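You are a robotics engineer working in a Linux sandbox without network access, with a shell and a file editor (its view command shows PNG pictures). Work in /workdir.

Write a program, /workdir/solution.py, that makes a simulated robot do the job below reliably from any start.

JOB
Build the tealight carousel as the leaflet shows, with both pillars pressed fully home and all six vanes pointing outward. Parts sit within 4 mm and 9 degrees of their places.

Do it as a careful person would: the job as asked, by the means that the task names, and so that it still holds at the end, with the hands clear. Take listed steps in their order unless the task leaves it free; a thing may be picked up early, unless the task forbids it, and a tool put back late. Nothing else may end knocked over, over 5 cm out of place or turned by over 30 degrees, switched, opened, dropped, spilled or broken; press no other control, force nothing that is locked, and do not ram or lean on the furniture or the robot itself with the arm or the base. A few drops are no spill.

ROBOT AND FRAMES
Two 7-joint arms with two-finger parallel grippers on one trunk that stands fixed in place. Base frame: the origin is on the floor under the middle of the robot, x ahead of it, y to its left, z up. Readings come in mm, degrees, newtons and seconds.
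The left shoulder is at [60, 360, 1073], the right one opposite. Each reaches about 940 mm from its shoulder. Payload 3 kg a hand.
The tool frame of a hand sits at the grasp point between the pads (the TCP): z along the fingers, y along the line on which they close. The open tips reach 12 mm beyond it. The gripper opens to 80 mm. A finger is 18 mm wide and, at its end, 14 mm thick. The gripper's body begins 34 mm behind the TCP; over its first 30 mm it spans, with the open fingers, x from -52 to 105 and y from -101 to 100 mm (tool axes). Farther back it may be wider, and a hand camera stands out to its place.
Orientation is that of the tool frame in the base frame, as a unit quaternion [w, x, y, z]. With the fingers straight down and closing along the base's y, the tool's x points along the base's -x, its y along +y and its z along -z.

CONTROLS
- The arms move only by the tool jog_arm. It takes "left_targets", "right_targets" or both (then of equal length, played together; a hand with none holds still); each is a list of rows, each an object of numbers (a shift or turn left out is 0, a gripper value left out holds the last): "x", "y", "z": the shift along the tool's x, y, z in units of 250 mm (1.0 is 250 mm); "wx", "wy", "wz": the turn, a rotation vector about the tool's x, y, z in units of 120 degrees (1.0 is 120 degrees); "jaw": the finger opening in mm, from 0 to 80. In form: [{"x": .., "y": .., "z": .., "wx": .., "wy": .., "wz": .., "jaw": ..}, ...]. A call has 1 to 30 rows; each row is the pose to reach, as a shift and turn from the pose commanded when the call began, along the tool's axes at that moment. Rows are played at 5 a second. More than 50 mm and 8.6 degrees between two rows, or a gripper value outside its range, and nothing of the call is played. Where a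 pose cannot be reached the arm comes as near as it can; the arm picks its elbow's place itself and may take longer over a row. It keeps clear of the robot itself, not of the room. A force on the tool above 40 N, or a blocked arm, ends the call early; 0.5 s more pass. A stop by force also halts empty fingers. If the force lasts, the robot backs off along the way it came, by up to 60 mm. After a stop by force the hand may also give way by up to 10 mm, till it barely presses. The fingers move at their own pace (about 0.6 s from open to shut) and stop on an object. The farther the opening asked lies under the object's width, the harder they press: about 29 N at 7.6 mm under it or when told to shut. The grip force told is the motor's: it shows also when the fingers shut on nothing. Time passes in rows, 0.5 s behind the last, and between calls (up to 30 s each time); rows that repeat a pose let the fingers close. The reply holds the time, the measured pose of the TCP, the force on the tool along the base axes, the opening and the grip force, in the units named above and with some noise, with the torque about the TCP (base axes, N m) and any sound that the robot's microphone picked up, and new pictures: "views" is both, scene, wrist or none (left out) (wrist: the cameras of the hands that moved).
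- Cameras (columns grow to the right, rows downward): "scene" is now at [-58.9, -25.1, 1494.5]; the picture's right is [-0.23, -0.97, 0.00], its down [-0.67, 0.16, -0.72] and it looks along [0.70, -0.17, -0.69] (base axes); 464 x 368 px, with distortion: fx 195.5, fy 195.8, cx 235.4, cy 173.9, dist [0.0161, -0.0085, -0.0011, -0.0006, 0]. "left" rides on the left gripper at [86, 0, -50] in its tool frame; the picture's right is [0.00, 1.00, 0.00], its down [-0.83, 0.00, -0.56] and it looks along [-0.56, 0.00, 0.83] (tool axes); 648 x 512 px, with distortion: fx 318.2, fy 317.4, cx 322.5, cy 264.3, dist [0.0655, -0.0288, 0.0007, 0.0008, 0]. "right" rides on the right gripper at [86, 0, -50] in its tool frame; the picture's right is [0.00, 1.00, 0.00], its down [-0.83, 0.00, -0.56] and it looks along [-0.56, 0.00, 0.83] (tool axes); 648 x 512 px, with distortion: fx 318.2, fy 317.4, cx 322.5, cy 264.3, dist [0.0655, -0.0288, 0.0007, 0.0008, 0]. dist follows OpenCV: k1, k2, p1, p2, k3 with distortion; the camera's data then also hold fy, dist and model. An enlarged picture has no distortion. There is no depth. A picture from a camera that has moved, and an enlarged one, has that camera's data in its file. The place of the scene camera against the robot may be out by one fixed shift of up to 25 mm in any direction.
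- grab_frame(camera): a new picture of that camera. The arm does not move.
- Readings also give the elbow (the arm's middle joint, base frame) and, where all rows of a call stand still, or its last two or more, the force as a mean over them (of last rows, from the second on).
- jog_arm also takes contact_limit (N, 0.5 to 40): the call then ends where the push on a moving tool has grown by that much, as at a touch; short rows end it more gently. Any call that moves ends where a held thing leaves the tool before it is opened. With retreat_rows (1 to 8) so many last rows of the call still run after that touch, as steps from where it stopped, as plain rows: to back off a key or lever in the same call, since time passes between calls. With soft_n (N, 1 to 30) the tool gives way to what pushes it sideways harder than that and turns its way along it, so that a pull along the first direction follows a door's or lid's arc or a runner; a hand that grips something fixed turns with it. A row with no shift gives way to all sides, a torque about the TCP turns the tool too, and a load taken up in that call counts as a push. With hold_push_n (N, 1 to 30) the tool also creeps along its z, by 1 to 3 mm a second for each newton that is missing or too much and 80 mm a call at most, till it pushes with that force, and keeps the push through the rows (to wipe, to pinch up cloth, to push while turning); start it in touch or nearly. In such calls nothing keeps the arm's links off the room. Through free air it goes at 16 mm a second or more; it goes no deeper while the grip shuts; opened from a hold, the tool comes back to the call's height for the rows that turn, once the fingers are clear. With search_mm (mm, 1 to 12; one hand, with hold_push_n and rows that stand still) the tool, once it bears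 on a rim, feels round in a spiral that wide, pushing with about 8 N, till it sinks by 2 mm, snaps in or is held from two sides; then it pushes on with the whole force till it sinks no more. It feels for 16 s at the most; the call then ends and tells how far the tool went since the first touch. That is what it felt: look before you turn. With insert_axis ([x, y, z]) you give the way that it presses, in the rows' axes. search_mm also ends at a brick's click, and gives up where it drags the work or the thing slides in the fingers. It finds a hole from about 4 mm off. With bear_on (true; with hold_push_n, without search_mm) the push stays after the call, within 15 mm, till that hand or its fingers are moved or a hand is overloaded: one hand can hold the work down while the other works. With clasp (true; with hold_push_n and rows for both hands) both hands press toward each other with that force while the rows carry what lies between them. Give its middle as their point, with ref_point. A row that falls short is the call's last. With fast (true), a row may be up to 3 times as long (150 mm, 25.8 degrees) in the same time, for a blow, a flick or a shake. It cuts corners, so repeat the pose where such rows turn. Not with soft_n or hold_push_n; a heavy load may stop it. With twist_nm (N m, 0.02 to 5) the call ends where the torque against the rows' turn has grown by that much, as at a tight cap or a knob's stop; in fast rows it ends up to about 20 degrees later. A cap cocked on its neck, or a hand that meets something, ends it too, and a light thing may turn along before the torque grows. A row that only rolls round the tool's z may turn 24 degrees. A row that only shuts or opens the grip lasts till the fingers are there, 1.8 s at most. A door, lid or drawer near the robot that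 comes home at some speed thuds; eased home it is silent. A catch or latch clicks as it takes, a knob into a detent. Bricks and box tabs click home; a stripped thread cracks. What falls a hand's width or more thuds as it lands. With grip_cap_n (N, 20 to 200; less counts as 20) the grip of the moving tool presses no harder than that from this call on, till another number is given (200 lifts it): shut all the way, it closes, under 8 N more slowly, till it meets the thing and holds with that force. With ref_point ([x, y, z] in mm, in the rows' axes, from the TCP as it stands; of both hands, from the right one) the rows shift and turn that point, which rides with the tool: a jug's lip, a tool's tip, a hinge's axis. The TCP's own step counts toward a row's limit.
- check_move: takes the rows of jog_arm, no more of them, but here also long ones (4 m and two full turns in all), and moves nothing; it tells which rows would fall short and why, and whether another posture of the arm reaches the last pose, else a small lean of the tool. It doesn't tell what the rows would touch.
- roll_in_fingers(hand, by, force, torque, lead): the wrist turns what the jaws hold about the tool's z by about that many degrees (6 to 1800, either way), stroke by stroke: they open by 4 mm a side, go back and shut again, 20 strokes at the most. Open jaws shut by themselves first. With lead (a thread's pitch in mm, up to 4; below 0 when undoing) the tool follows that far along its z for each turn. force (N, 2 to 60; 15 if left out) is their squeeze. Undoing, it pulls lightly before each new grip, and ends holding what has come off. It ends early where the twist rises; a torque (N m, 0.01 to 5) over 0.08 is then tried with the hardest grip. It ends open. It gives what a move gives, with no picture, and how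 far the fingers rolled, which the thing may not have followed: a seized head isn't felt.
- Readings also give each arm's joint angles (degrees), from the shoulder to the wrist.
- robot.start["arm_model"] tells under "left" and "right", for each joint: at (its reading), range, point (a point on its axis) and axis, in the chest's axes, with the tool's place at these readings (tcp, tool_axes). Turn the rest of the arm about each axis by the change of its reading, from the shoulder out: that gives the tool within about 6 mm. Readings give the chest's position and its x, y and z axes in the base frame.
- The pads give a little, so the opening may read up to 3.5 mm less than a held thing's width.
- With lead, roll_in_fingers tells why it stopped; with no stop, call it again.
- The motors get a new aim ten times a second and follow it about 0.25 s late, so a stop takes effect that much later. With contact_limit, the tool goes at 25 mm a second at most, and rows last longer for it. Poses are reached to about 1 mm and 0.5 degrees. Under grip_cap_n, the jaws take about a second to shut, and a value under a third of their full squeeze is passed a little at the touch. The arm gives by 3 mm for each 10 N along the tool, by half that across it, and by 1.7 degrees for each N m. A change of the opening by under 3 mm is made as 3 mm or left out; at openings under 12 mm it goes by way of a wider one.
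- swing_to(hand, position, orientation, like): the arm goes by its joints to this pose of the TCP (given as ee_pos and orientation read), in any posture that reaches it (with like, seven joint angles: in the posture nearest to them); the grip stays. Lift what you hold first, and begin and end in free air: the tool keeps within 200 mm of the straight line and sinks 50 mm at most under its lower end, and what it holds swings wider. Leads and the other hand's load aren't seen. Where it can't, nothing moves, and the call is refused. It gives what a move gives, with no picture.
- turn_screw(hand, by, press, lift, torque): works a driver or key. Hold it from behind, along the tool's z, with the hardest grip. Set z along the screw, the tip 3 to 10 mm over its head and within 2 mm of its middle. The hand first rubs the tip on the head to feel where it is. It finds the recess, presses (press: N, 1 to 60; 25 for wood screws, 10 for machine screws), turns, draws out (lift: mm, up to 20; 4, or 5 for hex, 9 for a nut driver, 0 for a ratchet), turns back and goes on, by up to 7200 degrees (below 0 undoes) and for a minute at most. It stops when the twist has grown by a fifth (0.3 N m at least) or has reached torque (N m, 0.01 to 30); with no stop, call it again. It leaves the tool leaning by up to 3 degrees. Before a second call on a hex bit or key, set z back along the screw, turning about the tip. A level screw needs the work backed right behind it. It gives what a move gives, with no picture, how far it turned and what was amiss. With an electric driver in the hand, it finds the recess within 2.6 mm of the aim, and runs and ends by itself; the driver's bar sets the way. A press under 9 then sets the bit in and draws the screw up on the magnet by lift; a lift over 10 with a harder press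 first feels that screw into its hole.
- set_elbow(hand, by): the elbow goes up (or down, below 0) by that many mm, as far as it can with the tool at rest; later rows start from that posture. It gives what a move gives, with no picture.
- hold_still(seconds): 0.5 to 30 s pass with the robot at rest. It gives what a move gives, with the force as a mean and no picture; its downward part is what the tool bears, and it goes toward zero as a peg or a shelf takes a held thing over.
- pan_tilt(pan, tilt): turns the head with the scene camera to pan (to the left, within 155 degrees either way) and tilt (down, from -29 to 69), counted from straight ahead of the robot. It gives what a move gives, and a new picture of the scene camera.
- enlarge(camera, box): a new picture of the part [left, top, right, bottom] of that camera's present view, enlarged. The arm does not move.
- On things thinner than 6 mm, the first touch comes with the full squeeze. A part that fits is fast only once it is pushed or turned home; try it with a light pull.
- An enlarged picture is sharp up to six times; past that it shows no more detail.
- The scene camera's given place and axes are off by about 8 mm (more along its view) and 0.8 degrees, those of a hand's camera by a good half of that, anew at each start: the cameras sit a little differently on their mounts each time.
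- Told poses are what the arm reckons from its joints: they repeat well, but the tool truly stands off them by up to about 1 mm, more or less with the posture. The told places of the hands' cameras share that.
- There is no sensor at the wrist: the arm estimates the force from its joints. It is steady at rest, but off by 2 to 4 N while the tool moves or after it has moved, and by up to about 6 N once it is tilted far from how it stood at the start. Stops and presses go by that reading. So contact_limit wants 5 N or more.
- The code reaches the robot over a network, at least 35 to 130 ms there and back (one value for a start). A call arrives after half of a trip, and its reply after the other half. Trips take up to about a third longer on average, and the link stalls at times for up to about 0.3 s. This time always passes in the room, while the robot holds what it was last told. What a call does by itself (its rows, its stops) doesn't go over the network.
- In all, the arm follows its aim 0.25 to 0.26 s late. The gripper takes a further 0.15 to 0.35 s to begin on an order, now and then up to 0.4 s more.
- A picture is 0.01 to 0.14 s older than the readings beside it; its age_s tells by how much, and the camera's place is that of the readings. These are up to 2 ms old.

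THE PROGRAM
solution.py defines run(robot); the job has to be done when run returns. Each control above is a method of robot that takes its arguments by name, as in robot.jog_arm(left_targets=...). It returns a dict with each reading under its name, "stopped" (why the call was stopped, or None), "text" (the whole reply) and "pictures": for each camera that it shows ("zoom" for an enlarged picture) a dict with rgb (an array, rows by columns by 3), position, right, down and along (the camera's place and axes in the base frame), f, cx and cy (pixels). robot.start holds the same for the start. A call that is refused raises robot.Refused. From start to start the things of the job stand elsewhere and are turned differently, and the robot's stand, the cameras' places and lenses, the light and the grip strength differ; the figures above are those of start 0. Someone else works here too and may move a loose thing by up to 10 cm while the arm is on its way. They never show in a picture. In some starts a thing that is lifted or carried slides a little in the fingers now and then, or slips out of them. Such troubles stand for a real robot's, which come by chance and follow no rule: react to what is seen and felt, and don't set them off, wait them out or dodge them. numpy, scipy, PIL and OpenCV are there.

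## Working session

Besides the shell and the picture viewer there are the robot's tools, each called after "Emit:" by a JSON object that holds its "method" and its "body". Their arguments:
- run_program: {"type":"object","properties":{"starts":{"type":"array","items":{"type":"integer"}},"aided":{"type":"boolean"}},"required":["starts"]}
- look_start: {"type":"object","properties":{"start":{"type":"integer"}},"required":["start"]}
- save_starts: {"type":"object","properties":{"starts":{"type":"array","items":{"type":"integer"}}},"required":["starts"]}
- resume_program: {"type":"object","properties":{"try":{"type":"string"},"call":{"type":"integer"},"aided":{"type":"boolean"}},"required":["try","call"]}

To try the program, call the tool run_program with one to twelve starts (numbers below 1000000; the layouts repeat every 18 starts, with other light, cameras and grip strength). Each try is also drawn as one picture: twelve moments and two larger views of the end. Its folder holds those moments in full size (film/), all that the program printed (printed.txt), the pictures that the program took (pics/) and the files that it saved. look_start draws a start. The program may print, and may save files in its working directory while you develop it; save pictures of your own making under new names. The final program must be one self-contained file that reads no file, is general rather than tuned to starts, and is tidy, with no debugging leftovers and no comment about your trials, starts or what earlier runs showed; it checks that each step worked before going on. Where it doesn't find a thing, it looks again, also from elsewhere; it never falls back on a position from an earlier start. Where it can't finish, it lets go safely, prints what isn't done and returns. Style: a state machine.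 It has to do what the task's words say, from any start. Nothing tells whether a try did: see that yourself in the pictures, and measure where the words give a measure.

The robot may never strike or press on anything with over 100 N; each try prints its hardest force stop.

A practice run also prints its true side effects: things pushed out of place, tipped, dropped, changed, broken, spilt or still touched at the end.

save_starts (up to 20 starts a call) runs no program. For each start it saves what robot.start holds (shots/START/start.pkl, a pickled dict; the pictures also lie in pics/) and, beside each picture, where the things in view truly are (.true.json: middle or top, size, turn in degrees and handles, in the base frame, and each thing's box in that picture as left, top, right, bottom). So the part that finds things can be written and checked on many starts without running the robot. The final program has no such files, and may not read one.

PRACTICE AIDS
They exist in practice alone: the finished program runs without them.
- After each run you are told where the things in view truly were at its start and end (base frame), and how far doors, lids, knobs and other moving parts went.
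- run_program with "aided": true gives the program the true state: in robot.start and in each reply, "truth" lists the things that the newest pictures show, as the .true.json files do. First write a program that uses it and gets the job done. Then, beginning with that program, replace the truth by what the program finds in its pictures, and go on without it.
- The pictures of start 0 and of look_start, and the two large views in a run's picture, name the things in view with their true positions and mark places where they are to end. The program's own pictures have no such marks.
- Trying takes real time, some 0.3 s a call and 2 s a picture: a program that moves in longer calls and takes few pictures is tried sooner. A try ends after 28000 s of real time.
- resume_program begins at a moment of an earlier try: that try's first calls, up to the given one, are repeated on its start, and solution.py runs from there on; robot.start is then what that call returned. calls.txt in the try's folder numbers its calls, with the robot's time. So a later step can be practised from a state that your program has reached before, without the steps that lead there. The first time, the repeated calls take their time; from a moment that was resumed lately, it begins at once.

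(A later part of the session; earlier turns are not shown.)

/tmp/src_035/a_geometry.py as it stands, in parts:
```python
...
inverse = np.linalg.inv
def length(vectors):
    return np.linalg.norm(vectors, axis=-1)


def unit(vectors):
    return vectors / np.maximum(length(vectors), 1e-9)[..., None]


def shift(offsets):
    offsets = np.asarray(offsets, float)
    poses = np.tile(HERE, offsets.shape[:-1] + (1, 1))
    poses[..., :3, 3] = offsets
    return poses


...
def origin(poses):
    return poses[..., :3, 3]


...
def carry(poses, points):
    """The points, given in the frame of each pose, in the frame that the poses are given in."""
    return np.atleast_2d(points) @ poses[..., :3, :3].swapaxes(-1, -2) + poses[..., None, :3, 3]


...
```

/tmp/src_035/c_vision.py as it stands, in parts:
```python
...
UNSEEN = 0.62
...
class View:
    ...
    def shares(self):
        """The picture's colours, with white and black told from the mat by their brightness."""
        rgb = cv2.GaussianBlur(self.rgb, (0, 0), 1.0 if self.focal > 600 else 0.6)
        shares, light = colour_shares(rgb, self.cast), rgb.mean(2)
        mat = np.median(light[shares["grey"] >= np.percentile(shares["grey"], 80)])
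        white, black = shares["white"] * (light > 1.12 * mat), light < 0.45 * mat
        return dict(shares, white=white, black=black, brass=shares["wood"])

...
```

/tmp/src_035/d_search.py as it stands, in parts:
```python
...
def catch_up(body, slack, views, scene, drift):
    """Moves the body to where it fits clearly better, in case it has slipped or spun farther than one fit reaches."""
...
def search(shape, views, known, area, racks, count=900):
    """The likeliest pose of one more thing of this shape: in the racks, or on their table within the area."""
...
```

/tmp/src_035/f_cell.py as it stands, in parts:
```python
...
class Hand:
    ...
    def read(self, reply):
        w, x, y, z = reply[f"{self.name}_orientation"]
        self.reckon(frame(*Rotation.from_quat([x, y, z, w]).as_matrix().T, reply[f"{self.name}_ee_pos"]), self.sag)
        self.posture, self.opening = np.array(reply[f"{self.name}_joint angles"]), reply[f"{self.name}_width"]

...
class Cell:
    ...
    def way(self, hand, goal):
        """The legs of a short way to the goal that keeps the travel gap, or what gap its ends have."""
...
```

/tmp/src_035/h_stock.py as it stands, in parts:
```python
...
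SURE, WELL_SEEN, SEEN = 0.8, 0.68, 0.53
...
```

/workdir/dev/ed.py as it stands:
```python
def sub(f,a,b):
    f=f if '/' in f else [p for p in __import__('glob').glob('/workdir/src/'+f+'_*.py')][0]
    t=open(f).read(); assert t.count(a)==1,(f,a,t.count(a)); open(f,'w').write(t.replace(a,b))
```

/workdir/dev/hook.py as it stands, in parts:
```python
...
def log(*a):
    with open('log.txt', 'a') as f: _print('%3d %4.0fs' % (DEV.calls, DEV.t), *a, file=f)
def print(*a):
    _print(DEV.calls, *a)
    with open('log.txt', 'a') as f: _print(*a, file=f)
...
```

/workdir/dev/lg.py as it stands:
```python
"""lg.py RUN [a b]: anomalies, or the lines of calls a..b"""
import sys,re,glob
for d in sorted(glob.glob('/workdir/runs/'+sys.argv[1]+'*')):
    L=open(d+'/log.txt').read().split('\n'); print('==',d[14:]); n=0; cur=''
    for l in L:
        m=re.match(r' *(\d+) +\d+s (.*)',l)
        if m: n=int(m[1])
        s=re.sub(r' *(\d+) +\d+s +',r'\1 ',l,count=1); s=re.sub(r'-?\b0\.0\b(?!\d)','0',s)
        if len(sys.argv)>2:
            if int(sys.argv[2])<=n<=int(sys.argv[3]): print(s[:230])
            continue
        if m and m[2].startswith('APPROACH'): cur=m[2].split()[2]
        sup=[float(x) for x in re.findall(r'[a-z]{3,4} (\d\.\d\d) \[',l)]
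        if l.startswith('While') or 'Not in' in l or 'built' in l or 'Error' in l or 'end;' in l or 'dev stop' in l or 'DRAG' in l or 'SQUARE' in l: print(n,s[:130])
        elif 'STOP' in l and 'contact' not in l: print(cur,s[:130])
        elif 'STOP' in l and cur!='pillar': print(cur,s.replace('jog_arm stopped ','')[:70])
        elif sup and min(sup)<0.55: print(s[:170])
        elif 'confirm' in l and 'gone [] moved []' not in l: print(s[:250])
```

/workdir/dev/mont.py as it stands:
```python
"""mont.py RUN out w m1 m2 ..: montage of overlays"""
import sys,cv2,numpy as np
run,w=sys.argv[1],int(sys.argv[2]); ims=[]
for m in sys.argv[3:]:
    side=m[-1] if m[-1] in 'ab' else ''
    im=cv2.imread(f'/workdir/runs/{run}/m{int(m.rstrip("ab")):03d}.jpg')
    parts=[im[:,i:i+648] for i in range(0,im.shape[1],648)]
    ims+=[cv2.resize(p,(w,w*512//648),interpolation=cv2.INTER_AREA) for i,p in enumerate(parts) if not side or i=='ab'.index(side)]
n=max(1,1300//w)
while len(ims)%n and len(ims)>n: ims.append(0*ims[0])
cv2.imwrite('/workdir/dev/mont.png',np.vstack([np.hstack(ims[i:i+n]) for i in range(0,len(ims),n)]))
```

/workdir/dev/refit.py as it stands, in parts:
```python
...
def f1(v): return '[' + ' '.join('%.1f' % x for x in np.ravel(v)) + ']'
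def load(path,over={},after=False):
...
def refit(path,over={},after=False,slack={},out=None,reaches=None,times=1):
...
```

```bash
cd /workdir && grep -B6 -A4 "thud" runs/032_start40/log.txt | cut -c1-170; for a in "57 128 160" "64 41 66" "64 124 150" "64 331 352" "65 103 125" "65 273 296" "57 776 790" "58 799 812"; do set -- $a; python3 dev/lg.py 035_start$1 $2 $3 | grep -B2 -A2 STOP | cut -c1-150; echo; done; python3 dev/mont.py 035_start56 640 4 25
```

```text
218  342s    slide left off [0.2 -0.8 2.7 -0.1 -0.2 -0.1] F [1.1 0.7 0.1] [0.2 0.3 5.6]
220  347s    slide left off [-0.9 0.2 -2.8 0.0 0.0 -0.0] F [0.8 -0.6 2.1] [-0.9 2.5 -1.2]
220  347s APPROACH right tree cost 1.4 at [631.4 1.2 780.6] tilt 20 w 21.0 skew [0.0 -0.0 0.0] part tilt 0
227  360s    m031 tree 0.93 [-0.0 0.2 0.1 -0.5 -0.1 0.1] drift 
232  368s    m032 tree 0.85 [-0.1 0.0 -0.3 -0.1 0.6 -0.0] drift 
232  368s INSERT right cost 1.0 opening 19.6
235  373s    SOUND jog_arm heard: thud
237  374s    sag right tool [-0.2 0.3 0.6 -0.3 -0.0 0.2] there [-0.2 -0.1 0.6]
241  382s    sag left tool [0.6 3.8 -4.2 -1.1 0.2 -0.0] there [-0.2 1.0 0.2]
243  382s    mend right [1.6 2.0 -2.4]
243  382s    m033 turn 0.85 [1.4 0.2 0.3 -0.3 0.1 -1.5] | tree 0.85 [-2.4 0.0 2.2 -0.2 3.5 -0.1] misfit [1.4 26.1 3.9] drift [0.8 -0.3 -0.5]
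144 m012 base 0.69 [-0.7 1.5 -0.1 0 0 0.1] | teal 0.80 [0.2 0 -0.1 0 0 0] misfit [0.9 8.5 0.1] drift [-0.4 -0.1 -0.6]
148 m013 base 0.69 [-0.2 0.5 -0.1 0 0 -0.1] | teal 0.80 [0 0 0 0.1 0 0] misfit [0.5 8.6 0.1] drift [-0.4 0 -0.6]
149 STOP jog_arm stopped in row 6 (right hand): contact
149 slide right off [0.3 0.4 4.5 0.4 -0.2 -0.1] F [0.1 0.5 0.1] [0.9 0.8 0.1]
153 m014 base 0.72 [-0.1 0.2 0 0 0 0] | teal 0.82 [-0.1 0 0 0 0 0] misfit [0.6 8.3 0.2] drift [-0.4 0 -0.6]

61 m005 base 0.79 [-1.7 0.2 0.1 0 0 0] | teal 0.81 [-0.9 -0.1 0.7 -0.1 -0.3 0] misfit [1.5 9.0 0.6] drift [-0.1 -0.3 -0.2]
65 m006 base 0.80 [-0.5 0.1 0.1 0 0 -0.1] | teal 0.82 [-0.1 -0.1 0.1 -0.1 -0.1 0] misfit [0.4 8.6 0.4] drift [-0.1 -0.1 -0.3]
66 STOP jog_arm stopped in row 6 (right hand): contact
66 slide right off [0.5 -0.7 4.4 0.1 -0.2 -0.1] F [0 -0.5 0.2] [0 -2.7 1.0]

138 mend right [-1.8 1.8 0]
138 m018 base 0.87 [-1.9 1.3 0 0 0 -0.1] | teal 0.90 [0.1 0 -0.1 0.4 0.3 0] misfit [0.4 8.8 0.3] drift [-0.6 -0.4 -0.5]
139 STOP jog_arm stopped in row 6 (right hand): contact
139 slide right off [-0.1 0.8 1.3 -0.1 -0.1 -0.2] F [1.3 -0.1 -0.4] [-1.2 -1.5 1.7]
144 m019 base 0.89 [0 0.4 0 0 0 0] | teal 0.97 [0 0.1 0.3 0.3 0.3 0.8] misfit [0.5 0.3 0.3] drift [-0.8 0.4 -0.6]

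342 m047 turn 0.95 [-0.5 0.4 0.2 0 0 -0.6] | tree 0.73 [-0.3 0 0.1 -0.2 0.4 0] misfit [2.7 31.5 0.8] drift [0.3 -0.2 0.1]
346 m048 turn 0.90 [-0.1 0 0 0 0.1 -0.1] | tree 0.72 [0 0 0 -0.1 0.2 0] misfit [0.7 9.9 0.1] drift [0.3 -0.3 0.1]
347 STOP jog_arm stopped in row 7 (right hand): contact
347 slide right off [-0.1 -0.3 5.9 -0.1 -0.4 0] F [-0.4 -0.4 1.0] [-2.2 -1.3 2.8]
351 mend right [1.8 1.8 0]

113 m013 base 0.91 [0 -0.1 0 0 0 0] | teal 0.79 [-0.5 0.1 0.3 0.1 -0.4 0] misfit [0.3 28.4 0.5] drift [0.1 -0.2 0.1]
117 m014 base 0.86 [0.2 0 0.1 0 0 0] | teal 0.81 [-0.1 0 0.1 0.1 0.1 0] misfit [0.4 8.8 0.2] drift [0.2 -0.1 0.2]
118 STOP jog_arm stopped in row 6 (right hand): contact
118 slide right off [0.1 0.2 1.1 0.1 0 -0.1] F [2.8 0.1 0.3] [1.2 0.4 1.8]
123 m015 base 0.85 [-0.1 0.1 0.2 0 0 -0.2] | teal 0.97 [0.3 0.1 0.2 -0.2 -0.3 -0.4] misfit [0.6 0.1 0.2] drift [0.3 -0.1 0.3]

290 m034 turn 0.93 [0.2 0.2 -0.1 0 0 0.1] | tree 0.83 [0 0 0 0 -0.1 0] misfit [0.7 9.9 0.5] drift [-0.1 0 -0.4]
294 m035 turn 0.89 [-0.1 0 -0.2 0 0 -0.1] | tree 0.83 [0 0 0 0 -0.1 0] misfit [0.6 9.7 0.2] drift [-0.2 0.1 -0.5]
295 STOP jog_arm stopped in row 7 (right hand): contact
295 slide right off [0.5 -0.1 1.2 0 0.2 -0.1] F [-0.6 0.2 -0.2] [-1.0 -0.8 3.4]

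783 m109 vane 0.96 [-0.3 0.7 0 -0.1 0.6 0.1] drift 
783 eased 1.0
784 STOP jog_arm stopped in row 12 (right hand): contact
784 slide right off [-0.6 -0.5 0.4 0.1 -0.1 -0.1] F [0.7 1.3 0.3] [-0.1 1.6 -0.5]
788 m110 vane 0.94 [2.2 0 1.6 0.7 1.1 0.9] drift 

801 LEG left 10 apart 4 [41.1 22.3 -8.5 103.1 -62.5 -1.5 79.5] [16.4 6.3 -4.8 117.2 -31.4 28.5 35.2] off [0.2 0.1 -0.4 0.4 0.6 -0.8 -0.4] [-0.3 0.6 -2
807 m113 vane 0.93 [0.7 -0.6 0 -0.2 0.5 -0.1] drift 
808 STOP jog_arm stopped in row 13 (right hand): contact
808 slide right off [-0.9 1.1 -0.1 0.1 0.2 0.3] F [2.9 -1.7 0] [1.2 -2.0 -0.2]
810 slide right off [-0.4 -0.2 -2.5 0.1 0.2 -0.1] F [2.5 -1.8 3.5] [2.2 -2.6 -1.2]
```

View /workdir/dev/mont.png

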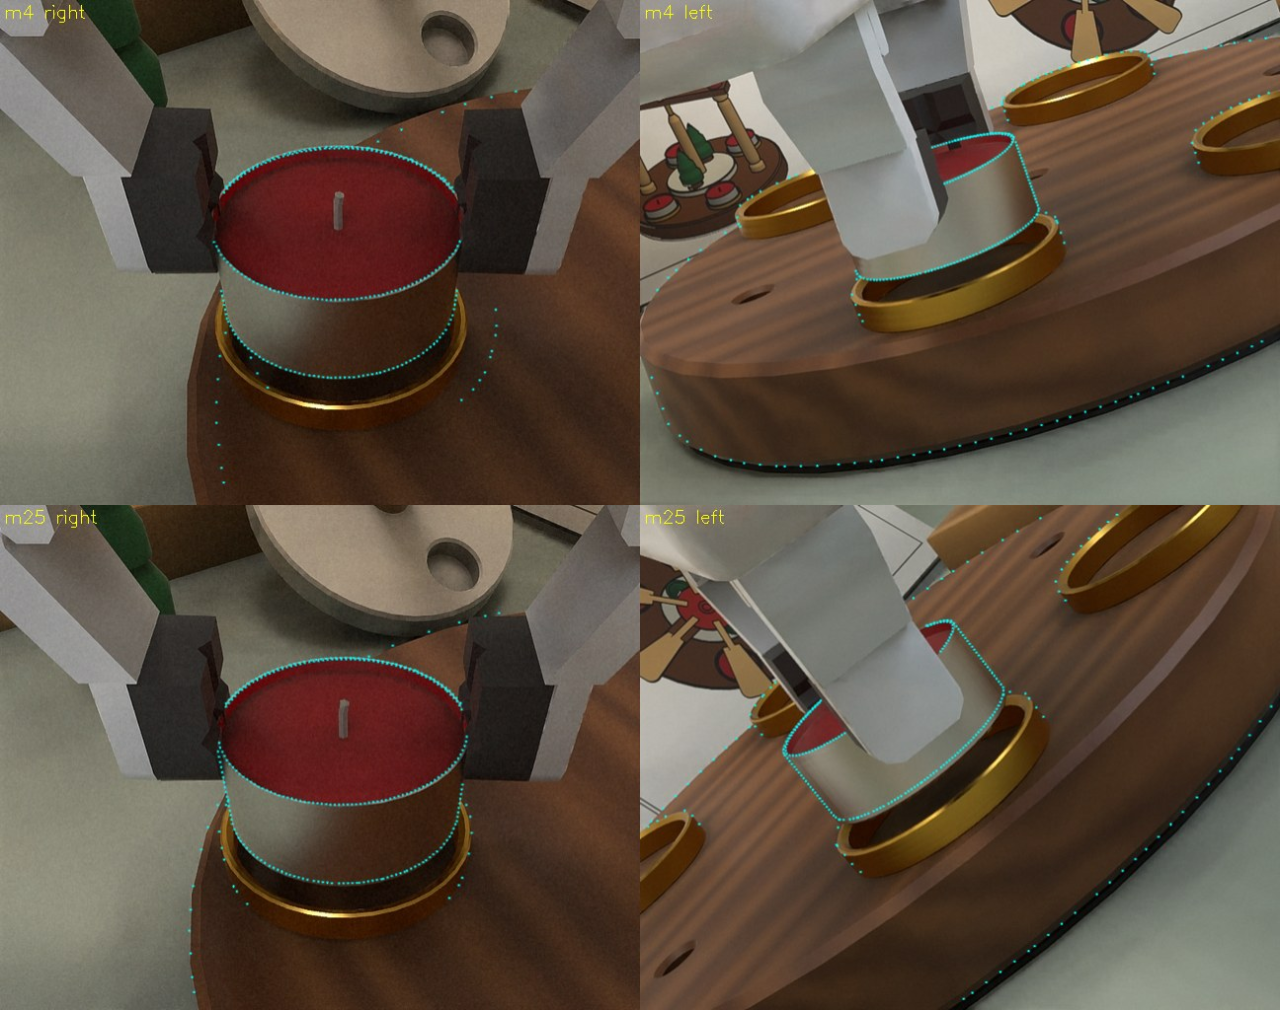

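```bash
cd /workdir && cat src/c_vision.py | sed -n '95,219p'; grep -n "def catch_up" -A32 src/d_search.py; sed -n '40,80p' dev/refit.py; cat dev/t86.py | head -40
```

```text
    if not len(edges):
        return edges[:, 0], edges[:, 1], owners
    span = length(np.cross(unit(edges[:, 0] - eye), unit(edges[:, 1] - eye)))
    span *= np.array([(sum(span[owners == i]) + 1e-6) ** -0.3 for i in range(len(pieces))])[owners]
    at = np.interp((np.arange(count) + 0.5) / count * span.sum(), np.append(0, span.cumsum()), np.arange(len(span) + 1))
    edges, owners = edges[at.astype(int)], owners[at.astype(int)]
    points = edges[:, 0] + (at % 1)[:, None] * (edges[:, 1] - edges[:, 0])
    normals = unit(np.cross(edges[:, 0] - eye, edges[:, 1] - eye))
    inside = np.array([piece.centre for piece in pieces])[owners] - eye
    normals *= -np.sign((normals * inside).sum(1))[:, None]
    colours = body.shape.colours[owners]

    world = carry(body.pose, points)
    keep = view.shows(view.project(world)[0], 6)
    beside = carry(body.pose, points + 0.4 * normals)
    marked = np.array([isinstance(piece, Mark) for piece in pieces])[owners]
    others = [other for other in scene if other is not body] + view.blockers
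    for other, lump, enter, leave in lumps_on_rays(origin(view.pose), beside, [body] + others):
        crossed = (leave > enter) & ~(marked & (lump is body.shape.lumps[0]) & (other is body))
        keep &= ~(crossed & (enter < 0.998)) & ~(crossed & (colours == lump.colour) & (other is body))
    return points[keep], normals[keep], owners[keep]


def edge_candidates(view, points, normals, colours, reach, count=4):
    """For each outline point, the likeliest edges within reach: their planes of sight (camera axes) and scores."""
    pixels, depth = view.project(points)
    across = unit((normals @ view.pose[:3, :3])[:, :2])
    along = across[:, ::-1] * (1, -1)
    wanted = reach * view.focal / np.median(depth)
    pitch = max(1.0, wanted / 24)
    steps = np.arange(-int(wanted / pitch) - 8, int(wanted / pitch) + 9) * pitch
    lines = pixels[:, None] + steps[:, None] * across[:, None]
    rgb = sum(sample(view.rgb, lines + k * pitch * along[:, None]) for k in (-2, -1, 0, 1, 2)) / 5
    tones = rgb @ CONTRAST
    slope = ndimage.gaussian_filter1d(tones, 1.2, axis=1, order=1)
    size = length(slope)
    grain = np.median(size)
    strength = np.maximum(size - grain, 0) / (ndimage.uniform_filter1d(tones[..., 0], 7, axis=1) + 15)
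    score = strength / (strength + 0.04) * side_agreement(view, rgb, slope, colours)
    before, after = np.roll(size, 1, 1), np.roll(size, -1, 1)
    score *= (size >= before) & (size > after) & view.shows(lines, 2)
    score[:, :6] = score[:, -6:] = 0
    offset = steps + pitch * 0.5 * (after - before) / np.maximum(2 * size - before - after, 1e-6)
    best = np.argsort(-score, axis=1)[:, :count]
    score, offset = np.take_along_axis(score, best, 1), np.take_along_axis(offset, best, 1)
    found = pixels[:, None] + np.where(score > 0, offset, 0)[..., None] * across[:, None] - view.middle
    planes = np.dstack([np.repeat(across[:, None], count, 1), -(found * across[:, None]).sum(-1) / view.focal])
    return unit(planes), score


def side_agreement(view, rgb, slope, colours):
    """How well the colours on the two sides of each spot on the lines suit the edge of a piece of its colour."""
    shares = colour_shares(rgb, view.cast)
    agreement = np.ones(rgb.shape[:2])
    for colour in set(colours):
        rows = colours == colour
        if colour in ("shade", "black"):
            agreement[rows] = np.where(slope[rows, :, 0] > 0, 1.0, 0.1)
        elif colour != "metal":
            own = ndimage.uniform_filter1d(shares[colour][rows], 3, axis=1)
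            kin = ndimage.uniform_filter1d(shares[KINDRED.get(colour, colour)][rows], 3, axis=1)
            agreement[rows] = (0.15 + 0.85 * np.roll(kin, 3, 1)) * (1 - 0.6 * np.roll(own, -4, 1))
    return agreement


def fit(loose, views, scene, reaches=(3.0, 1.2, 0.6), drift=None, mounts=False):
    """Moves the loose bodies till their outlines lie on the edges in the views.

    loose maps each body to how far it may be off: along and about the axes of its pivot. drift gives, for each hand,
    how far its pictures may have been taken from their told poses. With mounts, one common correction of each hand's
    camera is found as well. Returns for each body the share of its outline that was found, and these corrections.
    """
    bodies = list(loose)
    hands = sorted({view.hand for view in views}) if mounts else []
    drift = drift or {}
    spreads = [loose[body] for body in bodies] + [(6, 6, 6, 0.8, 0.8, 0.8)] * len(hands)
    spreads += [drift.get(view.hand, 0.2) * np.array([1, 1, 1, 0.15, 0.15, 0.15]) for view in views]
    stiffness = 1 / np.square(np.array(spreads, float).ravel())
    x = np.zeros((len(spreads), 6))
    blocks = [[len(bodies) + len(hands) + j] + [len(bodies) + i for i, hand in enumerate(hands) if hand == view.hand]
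              for j, view in enumerate(views)]
    pivots, view_starts = [body.pivot for body in bodies], [view.pose for view in views]
    body_starts = [inverse(body.pivot) @ body.pose for body in bodies]
    for reach in reaches:
        matches = []
        for (i, body), (j, view) in itertools.product(enumerate(bodies), enumerate(views)):
            if body.shape is OPEN_PADS and body is not view.pads:
                continue
            points, normals, owners = outline(body, view, scene)
            if len(points) > 5:
                world, normals = carry(body.pose, points), normals @ body.pose[:3, :3].T
                colours = body.shape.colours[owners]
                matches.append((i, j, points) + edge_candidates(view, world, normals, colours, reach))
        for width in reach * np.array([0.7, 0.5, 0.35, 0.25, 0.25]):
            curvature, pull = np.diag(stiffness), stiffness * x.ravel()
            found, wanted = np.zeros((2, len(bodies)))
            for i, j, points, planes, scores in matches:
                body, view = bodies[i], views[j]
                world = carry(body.pose, points)
                local = (world - origin(view.pose)) @ view.pose[:3, :3]
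                pixel = np.median(local[:, 2]) / view.focal
                errors = (planes * local[:, None]).sum(-1)
                weights = scores / (1 + np.square(errors / max(width, 0.6 * pixel))) ** 2
                rows = np.arange(len(points)), weights.argmax(1)
                error, weight, plane = errors[rows], weights[rows], planes[rows]
                normal = plane @ view.pose[:3, :3].T @ pivots[i][:3, :3]
                lever = carry(inverse(pivots[i]), world) - x[i, :3]
                of_body = np.hstack([normal, np.radians(np.cross(lever, normal))])
                of_view = -np.hstack([plane, np.radians(np.cross(local, plane))])
                jacobian = np.hstack([of_body] + [of_view] * len(blocks[j]))
                index = (6 * np.array([i] + blocks[j])[:, None] + np.arange(6)).ravel()
                weighted = jacobian.T * weight / np.square(0.3 + 1.5 * pixel)
                curvature[np.ix_(index, index)] += weighted @ jacobian
                pull[index] += weighted @ error
                found[i] += ((np.abs(error) < 0.3 + pixel) * np.minimum(scores[rows] / 0.3, 1)).sum()
                wanted[i] += len(points)
            x -= np.linalg.solve(curvature, pull).reshape(-1, 6)
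            for i, body in enumerate(bodies):
                body.move_to(pivots[i] @ nudged(HERE, x[i]) @ body_starts[i], bodies)
            for j, view in enumerate(views):
                view.pose = view_starts[j] @ nudged(HERE, x[blocks[j]].sum(0))
    for view, pose in zip(views, view_starts):
        view.fitted, view.pose = view.pose, pose
    support = dict(zip(bodies, (found + 20 * UNSEEN) / (wanted + 20)))
    return support, {hand: nudged(HERE, x[len(bodies) + i]) for i, hand in enumerate(hands)}
128:def catch_up(body, slack, views, scene, drift):
129-    """Moves the body to where it fits clearly better, in case it has slipped or spun farther than one fit reaches."""
130-    start, pivot, finds = body.pose, body.pivot, []
131-    steps = RANDOM.uniform(-1, 1, (48, 6)) * np.linspace(1.5, 8, 48)[:, None] * slack * (np.array(slack) >= 1)
132-    if body.grip is not None:
133-        steps = np.vstack([np.outer(np.arange(6, 31, 6), (-pivot[2, 0], 0, -pivot[2, 2], 0, 0, 0)), steps])
134-    if body.seat and body.shape in SPINNERS:
135-        most = 180 if body.markers else 180 / body.shape.symmetry
136-        steps = np.outer(sorted(np.arange(6 - most, most, 12), key=abs), (0, 0, 0, 0, 0, 1))
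137-    for count, step in enumerate(np.vstack([np.zeros(6), steps])):
138-        body.move_to(pivot @ nudged(HERE, step) @ inverse(pivot) @ start)
139-        support = fit({body: np.multiply(slack, 2)}, views, scene, (4.0, 1.5, 0.8), drift)[0][body]
140-        if body.markers:
141-            markers = {Body(marker.shape, marker.pose): (1, 1, 1, 2, 2, 2) for marker in body.markers}
142-            others = [other for other in scene if other not in body.markers] + list(markers)
143-            support = (support + np.mean(list(fit(markers, views, others, (4.0, 1.5), drift)[0].values()))) / 2
144-        finds.append((support - 0.05 * (count > 0), body.pose if count else start))
145-        if max(find[0] for find in finds) > (0.55 if body.shape is BASE else 0.78):
146-            break
147-    body.move_to(max(finds, key=lambda find: find[0])[1])
148-
149-
150-def beam_error(beam, anchors, view, scene, drift):
151-    """How far the view shows the beam from its pose, lengthwise and in height, counted against the anchors."""
152-    others, finds = [body for body in scene if body is not beam], []
153-    for x, z in itertools.product((0, -4, 4), (0, -2.5, 2.5)):
154-        seen = Body(BEAM, beam.pose @ shift((x, 0, z)))
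155-        seen.grip = HERE
156-        loose = dict.fromkeys(anchors, FIXED) | {seen: (4, 0.01, 3, 0.01, 0.3, 0.01)}
157-        support = fit(loose, [view], others, (4.0, 2.0, 1.2, 0.6), drift)[0][seen]
158-        error = origin(seen.pose) - origin(beam.pose)
159-        finds.append((support - length(error) / 200, error))
160-    return max(finds, key=lambda find: find[0])[1]
        bl=[Body(SH[n] if n in SH else Shape(n,[Lump(x) for x in L]),p) for n,p,L in v['blockers']]
        views.append(View(dict(rgb=cv2.imdecode(v['jpg'],1),f=v['f'],cx=v['cx'],cy=v['cy']),v['pose'],v['hand'],v['cast'],bl))
    for i in d['held']: c.parts[i].grip=HERE; c.right.load=c.parts[i]
    return b,views
def sheet(views,bodies,scene,out='/workdir/pics/m.png',cols=3):
    ims=[]
    for v in views:
        im=np.clip(v.rgb[...,::-1]*1.1,0,255).astype('u1').copy()
        for b in bodies:
            pts=outline(b,v,scene,120)[0]
            if len(pts):
                for x,y in v.project(carry(b.pose,pts))[0]: cv2.circle(im,(int(x*16),int(y*16)),6,(255,255,0),-1,cv2.LINE_AA,4)
        ims.append(cv2.resize(im[::-1,::-1],(648,512)))
    ims+=[ims[0]*0]*(-len(ims)%cols)
    cv2.imwrite(out,np.vstack([np.hstack(ims[i:i+cols]) for i in range(0,len(ims),cols)]))
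def load_cp(path):
    cp=pickle.load(open(path,'rb')); b=Builder(Fake(cp['start'])); c=b.cell
    c.fixtures=[Body(S,cp['anchor']) for S in (RACKS,BENCH,SURROUNDINGS)]; c.top=cp['anchor'][2,3]; c.parts=[Body(SH[n],p) for n,p in cp['parts']]
    for s,(i,pr) in zip(b.seats,cp['seats']): s.fill(None if i is None else c.parts[i]); s.pressed=pr
    return b
exec(open('/workdir/dev/refit.py').read())
import re,time
def rel(loose):
    beam=[b for b in loose if b.shape is BEAM][0]; pins=np.mean([carry(b.pose,150*Z)[0] for b in loose if b.shape is PILLAR],0)
    return carry(inverse(beam.pose),pins)[0]
for d in sorted(glob.glob('runs/'+sys.argv[1]+'_start*')):
    ms=re.findall(r'm(\d\d\d) turn .*\| beam',open(d+'/log.txt').read())
    if not ms: continue
    for m in (ms[0],ms[-2]):
        f=d+'/m%s.pkl'%m; loose,views,scene,dd=load(f,after=True); r0=rel(loose); res=[]
        for off,pitch in [((0,0,0),0),((3,0,0),7),((-3,0,2.5),-7),((-2,0,-2.5),0)]:
            loose,views,scene,dd=load(f,after=True); beam=[b for b in loose if b.shape is BEAM][0]
            def move(S):
                beam.pose=S@beam.pose; views[0].pose=S@views[0].pose
                views[1].blockers=[Body(b.shape,S@b.pose) if length(origin(b.pose)-origin(beam.pose))<80 else b for b in views[1].blockers]
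                for b in views[0].blockers:
                    if length(origin(b.pose)-origin(beam.pose))<80: b.pose=S@b.pose
            move(shift(beam.pose[:3,:3]@off)); t=time.time()
            piv=beam.pivot; beam.pose=piv@about_pads(np.array([0,pitch,0.]))@inverse(piv)@beam.pose; beam.grip=inverse(beam.pose)@piv
            catch_up(beam,IN_FINGERS,views,scene,dd['drift'])
            fit({beam:IN_FINGERS},views[:1],scene,drift=dd['drift']); beam.grip=inverse(beam.pose)@piv
            move(shift(beam_error(beam,[b for b in loose if b.shape is PILLAR],views[1],scene,dd['drift'])))
            for p in loose: catch_up(p,loose[p],views,scene,dd['drift'])
            s=fit(loose,views,scene,dd['reaches'],dd['drift'])[0][beam]; res.append('%.2f '%s+f1(rel(loose)-r0))
        print(d[5:],m,' '.join(res),'%.0fs'%(time.time()-t),flush=True)
```

```bash
cd /workdir && sed -n '1,148p' src/f_cell.py | sed -n '60,148p'; grep -n "UNSEEN" src/*.py | head -3; cat dev/par.sh; cat dev/ed.py
```

```text
        return self.tool @ self.mount @ self.mount_error

    def bodies(self, camera=True):
        return [Body(hand_shape(round(self.opening), camera), self.tool)] + self.arm.bodies(self.posture)

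    def solids(self, postures, openings=None):
        """The arm, the hand and, unless openings are given, the present load, in each posture."""
        tools = self.arm.forward(postures)
        groups = [hand_solids(tools, self.opening if openings is None else openings), self.arm.solids(postures)]
        if self.load and openings is None:
            groups.append(self.load.shape.solids.at(tools @ inverse(self.grip)))
        return joined(groups)

    def window(self, points):
        """The box of the camera's picture that holds the points."""
        local = carry(inverse(self.camera), points)
        plane = np.clip(local[:, :2] / np.maximum(local[:, 2:], 10), -1.1, 1.1)
        plane *= 1 + np.polyval([self.lens["dist"][1], self.lens["dist"][0], 0], np.square(plane).sum(1))[:, None]
        pixels = np.clip(plane * self.lens["f"] + (self.lens["cx"], self.lens["cy"]), 0, self.frame_size)
        size = self.frame_size * np.clip(((np.ptp(pixels, axis=0) + 16) / self.frame_size).max(), 1 / 6, 1)
        low = np.clip((pixels.min(0) + pixels.max(0) - size) / 2, 0, self.frame_size - size)
        return np.concatenate([low, low + size]).astype(int).tolist()


def effort(a, b):
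    return length((a - b) * (2, 2, 1.5, 1.5, 0.8, 0.8, 0.5))


def legs(arm, start, end):
    """The line between two postures, cut into legs of rows that a jog can take."""
    tools = arm.forward(np.linspace(start, end, 41))
    paces = 40 * step_between(tools[:-1], tools[1:])
    count = int(max(length(paces[:, :3]).max() / 42, length(paces[:, 3:]).max() / 7.5, effort(start, end) / 25)) + 1
    rows = np.linspace(start, end, count + 1)[1:]
    return np.array_split(rows, count // 14 + 1) if effort(start, end) > 0.3 else []


def way_stations(arm, ends, count):
    """Postures that may lie on a way between the two ends: above or beside either, or high up between them."""
    near, between = np.repeat(ends, count, 0), ends[0] + RANDOM.uniform(0, 1, (count, 1)) * (ends[1] - ends[0])
    rises = np.tile(np.linspace(40, 280, count), 2)[:, None]
    above = (shift(rises * RANDOM.uniform((-0.4, -0.2, 1), (0, 0.2, 1), (2 * count, 3))
                   - np.outer(RANDOM.choice([0, 0, 70], 2 * count), X)) @ arm.forward(near)
             @ shift(np.outer(RANDOM.choice([0, 0, 60], 2 * count), -Z)))
    beside = nudged(arm.forward(near), RANDOM.uniform(-1, 1, (2 * count, 6)) * (80, 110, 40, 12, 12, 12)
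                    + (-50, 0, 40, 0, 0, 0))
    high = arm.forward(between)
    high[:, :3, 3] = origin(high) * Y + RANDOM.uniform((480, -150, 950), (700, 150, 1200), (count, 3))
    postures, reached = arm.solve(np.concatenate([above, beside, high]), np.concatenate([near, near, between]))
    return postures[reached]


class Cell:
    """The robot, and what it knows of the things around it."""

    def __init__(self, robot):
        self.robot = robot
        self.left, self.right = self.hands = Hand("left", robot.start), Hand("right", robot.start)
        self.fixtures, self.parts, self.top, self.settled = [], [], None, False

    def other(self, hand):
        return self.left if hand is self.right else self.right

    def scene(self, *but):
        return [body for body in self.fixtures + self.parts if body not in but]

    def at_rest(self, *but):
        """What stands or lies on the bench."""
        return self.scene(self.left.load, self.right.load, *but)

    def stands_in_hole(self, part):
        bearers = [body.solids for body in self.at_rest(part) if body.shape in (RACKS, BASE, HUB)]
        return clearances(part.shape.solids.at(part.pose[None]), joined(bearers)).min() < -3

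    def may_be_brushed(self, body):
        """Whether it is a loose, flat part that lies well on the table."""
        return (body.seat is None and body.shape in (TEALIGHT, BEAM, HUB, VANE)
                and carry(body.pose, body.shape.corners)[:, 0].min() > self.fixtures[0].pose[0, 3] + FRONT + 10)

    def lying_on(self, part):
        """The loose parts that would come up with this one."""
        lifted = part.shape.solids.at(shift(np.outer((0, 5, 10, 16, 24), Z)) @ part.pose)
        gaps = {body: clearances(lifted, body.solids).min(1) for body in self.at_rest(part, *self.fixtures)}
        return [body for body, gap in gaps.items() if not body.seat and gap[1:].min() < min(gap[0], -1.5)]

    def obstacles(self, hand):
        """The solids of the things at rest and of the other arm."""
        other = self.other(hand)
        return joined([body.solids for body in self.at_rest()] + [other.solids(other.posture)])
src/c_vision.py:7:UNSEEN = 0.62
src/c_vision.py:218:    support = dict(zip(bodies, (found + 20 * UNSEEN) / (wanted + 20)))
#!/bin/bash
# par.sh script "args A" "args B"
export OMP_NUM_THREADS=1 OPENBLAS_NUM_THREADS=1; cd /workdir
python3 $1 $2 > dev/a.log 2>&1 & python3 $1 $3 > dev/b.log 2>&1; wait; cat dev/a.log dev/b.log | sed 's/np.float..//g' | cut -c1-${W:-900}
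def sub(f,a,b):
    f=f if '/' in f else [p for p in __import__('glob').glob('/workdir/src/'+f+'_*.py')][0]
    t=open(f).read(); assert t.count(a)==1,(f,a,t.count(a)); open(f,'w').write(t.replace(a,b))
```

```bash
cd /workdir && python3 - <<'E'
exec(open('/workdir/dev/ed.py').read())
sub('c','''            found, wanted = np.zeros((2, len(bodies)))
''','''            found, wanted = np.zeros((2, len(views), len(bodies)))
''')
sub('c','''                found[i] += ((np.abs(error) < 0.3 + pixel) * np.minimum(scores[rows] / 0.3, 1)).sum()
                wanted[i] += len(points)
''','''                found[j, i] = ((np.abs(error) < 0.3 + pixel) * np.minimum(scores[rows] / 0.3, 1)).sum()
                wanted[j, i] = len(points)
''')
sub('c','''    for view, pose in zip(views, view_starts):
        view.fitted, view.pose = view.pose, pose
    support = dict(zip(bodies, (found + 20 * UNSEEN) / (wanted + 20)))
''','''    for view, pose, shares in zip(views, view_starts, share_found(found, wanted)):
        view.fitted, view.pose, view.support = view.pose, pose, shares.mean()
    support = dict(zip(bodies, share_found(found.sum(0), wanted.sum(0))))
''')
sub('c','''def fit(loose, views''','''def share_found(found, wanted):
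    """The share of an outline's points that were found. Where few are in view, it tells little either way."""
    return (found + 20 * UNSEEN) / (wanted + 20)


def fit(loose, views''')
E
grep -n "self.fitted\|class View" -A1 src/c_vision.py | head; cat > dev/t90.py <<'E'
exec(open('/workdir/dev/refit.py').read())
import re,time
rng=np.random.default_rng(int(sys.argv[1]))
cases=[]
for d in sorted(glob.glob('runs/035_start*')+glob.glob('runs/032_start*')):
    L=open(d+'/log.txt').read().split('\n')
    for i,l in enumerate(L[:-3]):
        m=re.search(r'm(\d\d\d) (\w+) .*\| (\w+) .*misfit',l)
        if m and 'beam' not in l and ' slide ' in L[i+1] and re.search(r'misfit \[\S+ (\S+)',l) and float(re.search(r'misfit \[\S+ (\S+)',l).group(1))>5 and 'STOP' not in L[i+1]+L[i+2]:
            nxt=[x for x in L[i+2:i+6] if 'misfit' in x]
            if nxt and float(re.search(r'misfit \[\S+ (\S+)',nxt[0]).group(1))<3: cases.append((d,m.group(1),m.group(3)))
kinds={}
for c in cases: kinds.setdefault(c[2],[]).append(c)
cases=[v[i] for k,v in kinds.items() for i in rng.permutation(len(v))[:(20 if k=='teal' else 8)]]+[('runs/035_start56','025','teal')]*3
def trial(f,off,mode):
    loose,views,scene,dd=load(f,after=True); held=[b for b in loose if b.grip is not None][0]; guide=[b for b in loose if b is not held][0]; drift=dd['drift']
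    r0=origin(held.pose)-origin(guide.pose); p0={b:b.pose for b in loose}; v0=views[0].pose
    bl=[(b,b.pose) for v in views for b in v.blockers if length(origin(b.pose)-origin(held.pivot))<1]
    def try_out(steps):
        S=shift(off+2.5*v0[:3,:3]@steps)
        for b in loose: b.pose=p0[b]
        held.pose=S@held.pose; views[0].pose=S@v0
        for b,p in bl: b.pose=S@p
    @functools.cache
    def ev(steps):
        try_out(steps); s=list(fit(loose,views,scene,drift=drift)[0].values()); return s,[v.support for v in views]
    def agreement(steps):
        s,vs=ev(steps); a=np.mean(s) if mode==0 else np.mean(vs)
        return a-0.015*length(np.array(steps))-0.1*(min(s)<SEEN and any(steps))
    best=(0,0,0)
    for _ in range(3*int(np.mean(ev(best)[0])<0.88)): best=max(map(tuple,best+np.vstack([np.zeros(3),np.eye(3),-np.eye(3)])),key=agreement)
    try_out(best)
    for p in loose: catch_up(p,loose[p],views,scene,drift)
    fit(loose,views,scene,dd['reaches'],drift)
    return length((origin(held.pose)-origin(guide.pose)-r0)[:2])
res={}
for d,m,k in cases:
    off=unit(rng.normal(size=3)*(1,1,.6))*rng.choice([0,1,2,3,4,5]); e=[trial(f'{d}/m{m}.pkl',off,mode) for mode in (0,1)]
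    res.setdefault(k,[]).append(e)
    if max(e)>1.3: print(d[5:],m,k,f1(off),f1(e),flush=True)
for k,v in res.items(): v=np.array(v); print(k,len(v),'mean',np.round(v.mean(0),2).tolist(),'>1.3',(v>1.3).sum(0))
E
time dev/par.sh dev/t90.py 1 2
```

```text
30:class View:
31-    """A picture without distortion, with the pose of its camera and the hands as they stood when it was taken."""
035_start62 011 teal [-2.0 2.3 0.2] [2.3 2.3]
032_start49 032 turn [0.0 1.0 1.7] [2.8 2.8]
032_start37 071 fini [-0.4 0.3 5.0] [2.0 2.0]
035_start63 070 fini [2.3 -1.8 -0.4] [1.3 1.3]
032_start45 068 fini [-3.0 -2.6 0.7] [2.0 2.0]
032_start49 075 fini [3.2 -2.1 1.0] [1.9 1.9]
032_start37 082 hub [2.8 -3.6 2.0] [2.4 2.4]
035_start55 082 hub [-5.0 0.6 0.4] [5.0 4.9]
032_start47 076 hub [-3.1 2.6 -2.9] [2.1 2.1]
032_start45 080 hub [1.5 2.5 0.6] [2.6 2.6]
032_start42 077 hub [-1.7 -0.5 -1.0] [1.6 1.6]
teal 23 mean [0.4, 0.42] >1.3 [1 1]
turn 8 mean [0.45, 0.46] >1.3 [1 1]
tree 8 mean [0.35, 0.38] >1.3 [0 0]
fini 8 mean [1.28, 1.28] >1.3 [4 4]
hub 8 mean [1.87, 1.85] >1.3 [5 5]
vane 8 mean [0.25, 0.27] >1.3 [0 0]
035_start56 042 teal [-4.7 1.6 0.2] [1.9 1.9]
035_start62 011 teal [-1.2 3.3 -1.9] [3.6 0.4]
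035_start61 012 teal [1.4 -4.7 -0.8] [3.8 0.9]
032_start42 077 hub [-1.7 1.2 2.2] [1.8 1.8]
035_start56 109 hub [1.4 1.1 -0.8] [1.6 1.6]
035_start65 084 hub [2.3 1.4 -1.3] [2.3 2.3]
035_start63 076 hub [4.7 0.6 -1.5] [5.2 0.7]
035_start62 079 hub [-0.1 -1.7 -2.5] [1.5 1.5]
teal 23 mean [0.67, 0.43] >1.3 [3 1]
turn 8 mean [0.44, 0.45] >1.3 [0 0]
tree 8 mean [0.34, 0.34] >1.3 [0 0]
fini 8 mean [0.49, 0.49] >1.3 [0 0]
hub 8 mean [1.84, 1.29] >1.3 [5 4]
vane 8 mean [0.2, 0.2] >1.3 [0 0]
real	2m19.252s
user	4m33.979s
sys	0m0.173s
```

```bash
cd /workdir && sed -n 30,45p src/c_vision.py && python3 - <<'E'
t=open('dev/t90.py').read()
t=t.replace("r0=origin(held.pose)-origin(guide.pose);","tip=carry(inverse(guide.pose),origin(held.pose))[0]; r0=0;")
t=t.replace("(origin(held.pose)-origin(guide.pose)-r0)","(origin(held.pose)-carry(guide.pose,tip)[0])")
t=t.replace("range(3*int(np.mean(ev(best)[0])<0.88))","range(3*int(agreement(best)<(0.88,0.86,0.89)[mode]))").replace("for mode in (0,1)","for mode in (0,1,2)")
open('dev/t90.py','w').write(t)
E
time dev/par.sh dev/t90.py 3 4
```

```text
class View:
    """A picture without distortion, with the pose of its camera and the hands as they stood when it was taken."""

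    def __init__(self, picture, pose, hand, cast, blockers=()):
        self.rgb = picture["rgb"].astype(np.float32)
        self.focal, self.middle = picture["f"], np.array([picture["cx"], picture["cy"]])
        self.size = np.array(self.rgb.shape[1::-1])
        self.pose, self.hand, self.cast, self.blockers = pose, hand, cast, list(blockers)
        self.pads = None

    def shares(self):
        """The picture's colours, with white and black told from the mat by their brightness."""
        rgb = cv2.GaussianBlur(self.rgb, (0, 0), 1.0 if self.focal > 600 else 0.6)
        shares, light = colour_shares(rgb, self.cast), rgb.mean(2)
        mat = np.median(light[shares["grey"] >= np.percentile(shares["grey"], 80)])
035_start63 004 teal [-2.9 4.0 0.5] [6.6 6.6 6.6]
035_start58 004 teal [4.6 1.7 -1.0] [2.7 2.7 2.7]
035_start57 031 turn [-1.0 -4.0 -2.9] [2.8 2.8 2.8]
035_start56 025 teal [-2.6 0.8 -1.4] [2.0 0.2 0.2]
035_start56 025 teal [-3.5 1.8 -0.7] [6.3 7.6 7.6]
teal 23 mean [1.02, 1.0, 1.0] >1.3 [4 3 3]
turn 8 mean [0.65, 0.65, 0.65] >1.3 [1 1 1]
tree 8 mean [0.16, 0.16, 0.16] >1.3 [0 0 0]
fini 8 mean [0.11, 0.11, 0.11] >1.3 [0 0 0]
hub 8 mean [0.22, 0.22, 0.22] >1.3 [0 0 0]
vane 8 mean [0.17, 0.18, 0.23] >1.3 [0 0 0]
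032_start50 019 teal [0.7 4.9 -0.4] [2.3 2.3 2.3]
032_start47 009 teal [0.8 4.2 -2.6] [4.6 4.6 4.6]
035_start56 025 teal [-1.2 -1.5 -0.6] [2.5 2.5 2.5]
teal 23 mean [0.69, 0.72, 0.72] >1.3 [3 3 3]
turn 8 mean [0.31, 0.31, 0.31] >1.3 [0 0 0]
tree 8 mean [0.3, 0.33, 0.33] >1.3 [0 0 0]
fini 8 mean [0.2, 0.18, 0.21] >1.3 [0 0 0]
hub 8 mean [0.29, 0.29, 0.29] >1.3 [0 0 0]
vane 8 mean [0.07, 0.08, 0.13] >1.3 [0 0 0]
real	3m44.338s
user	7m10.433s
sys	0m0.175s
```

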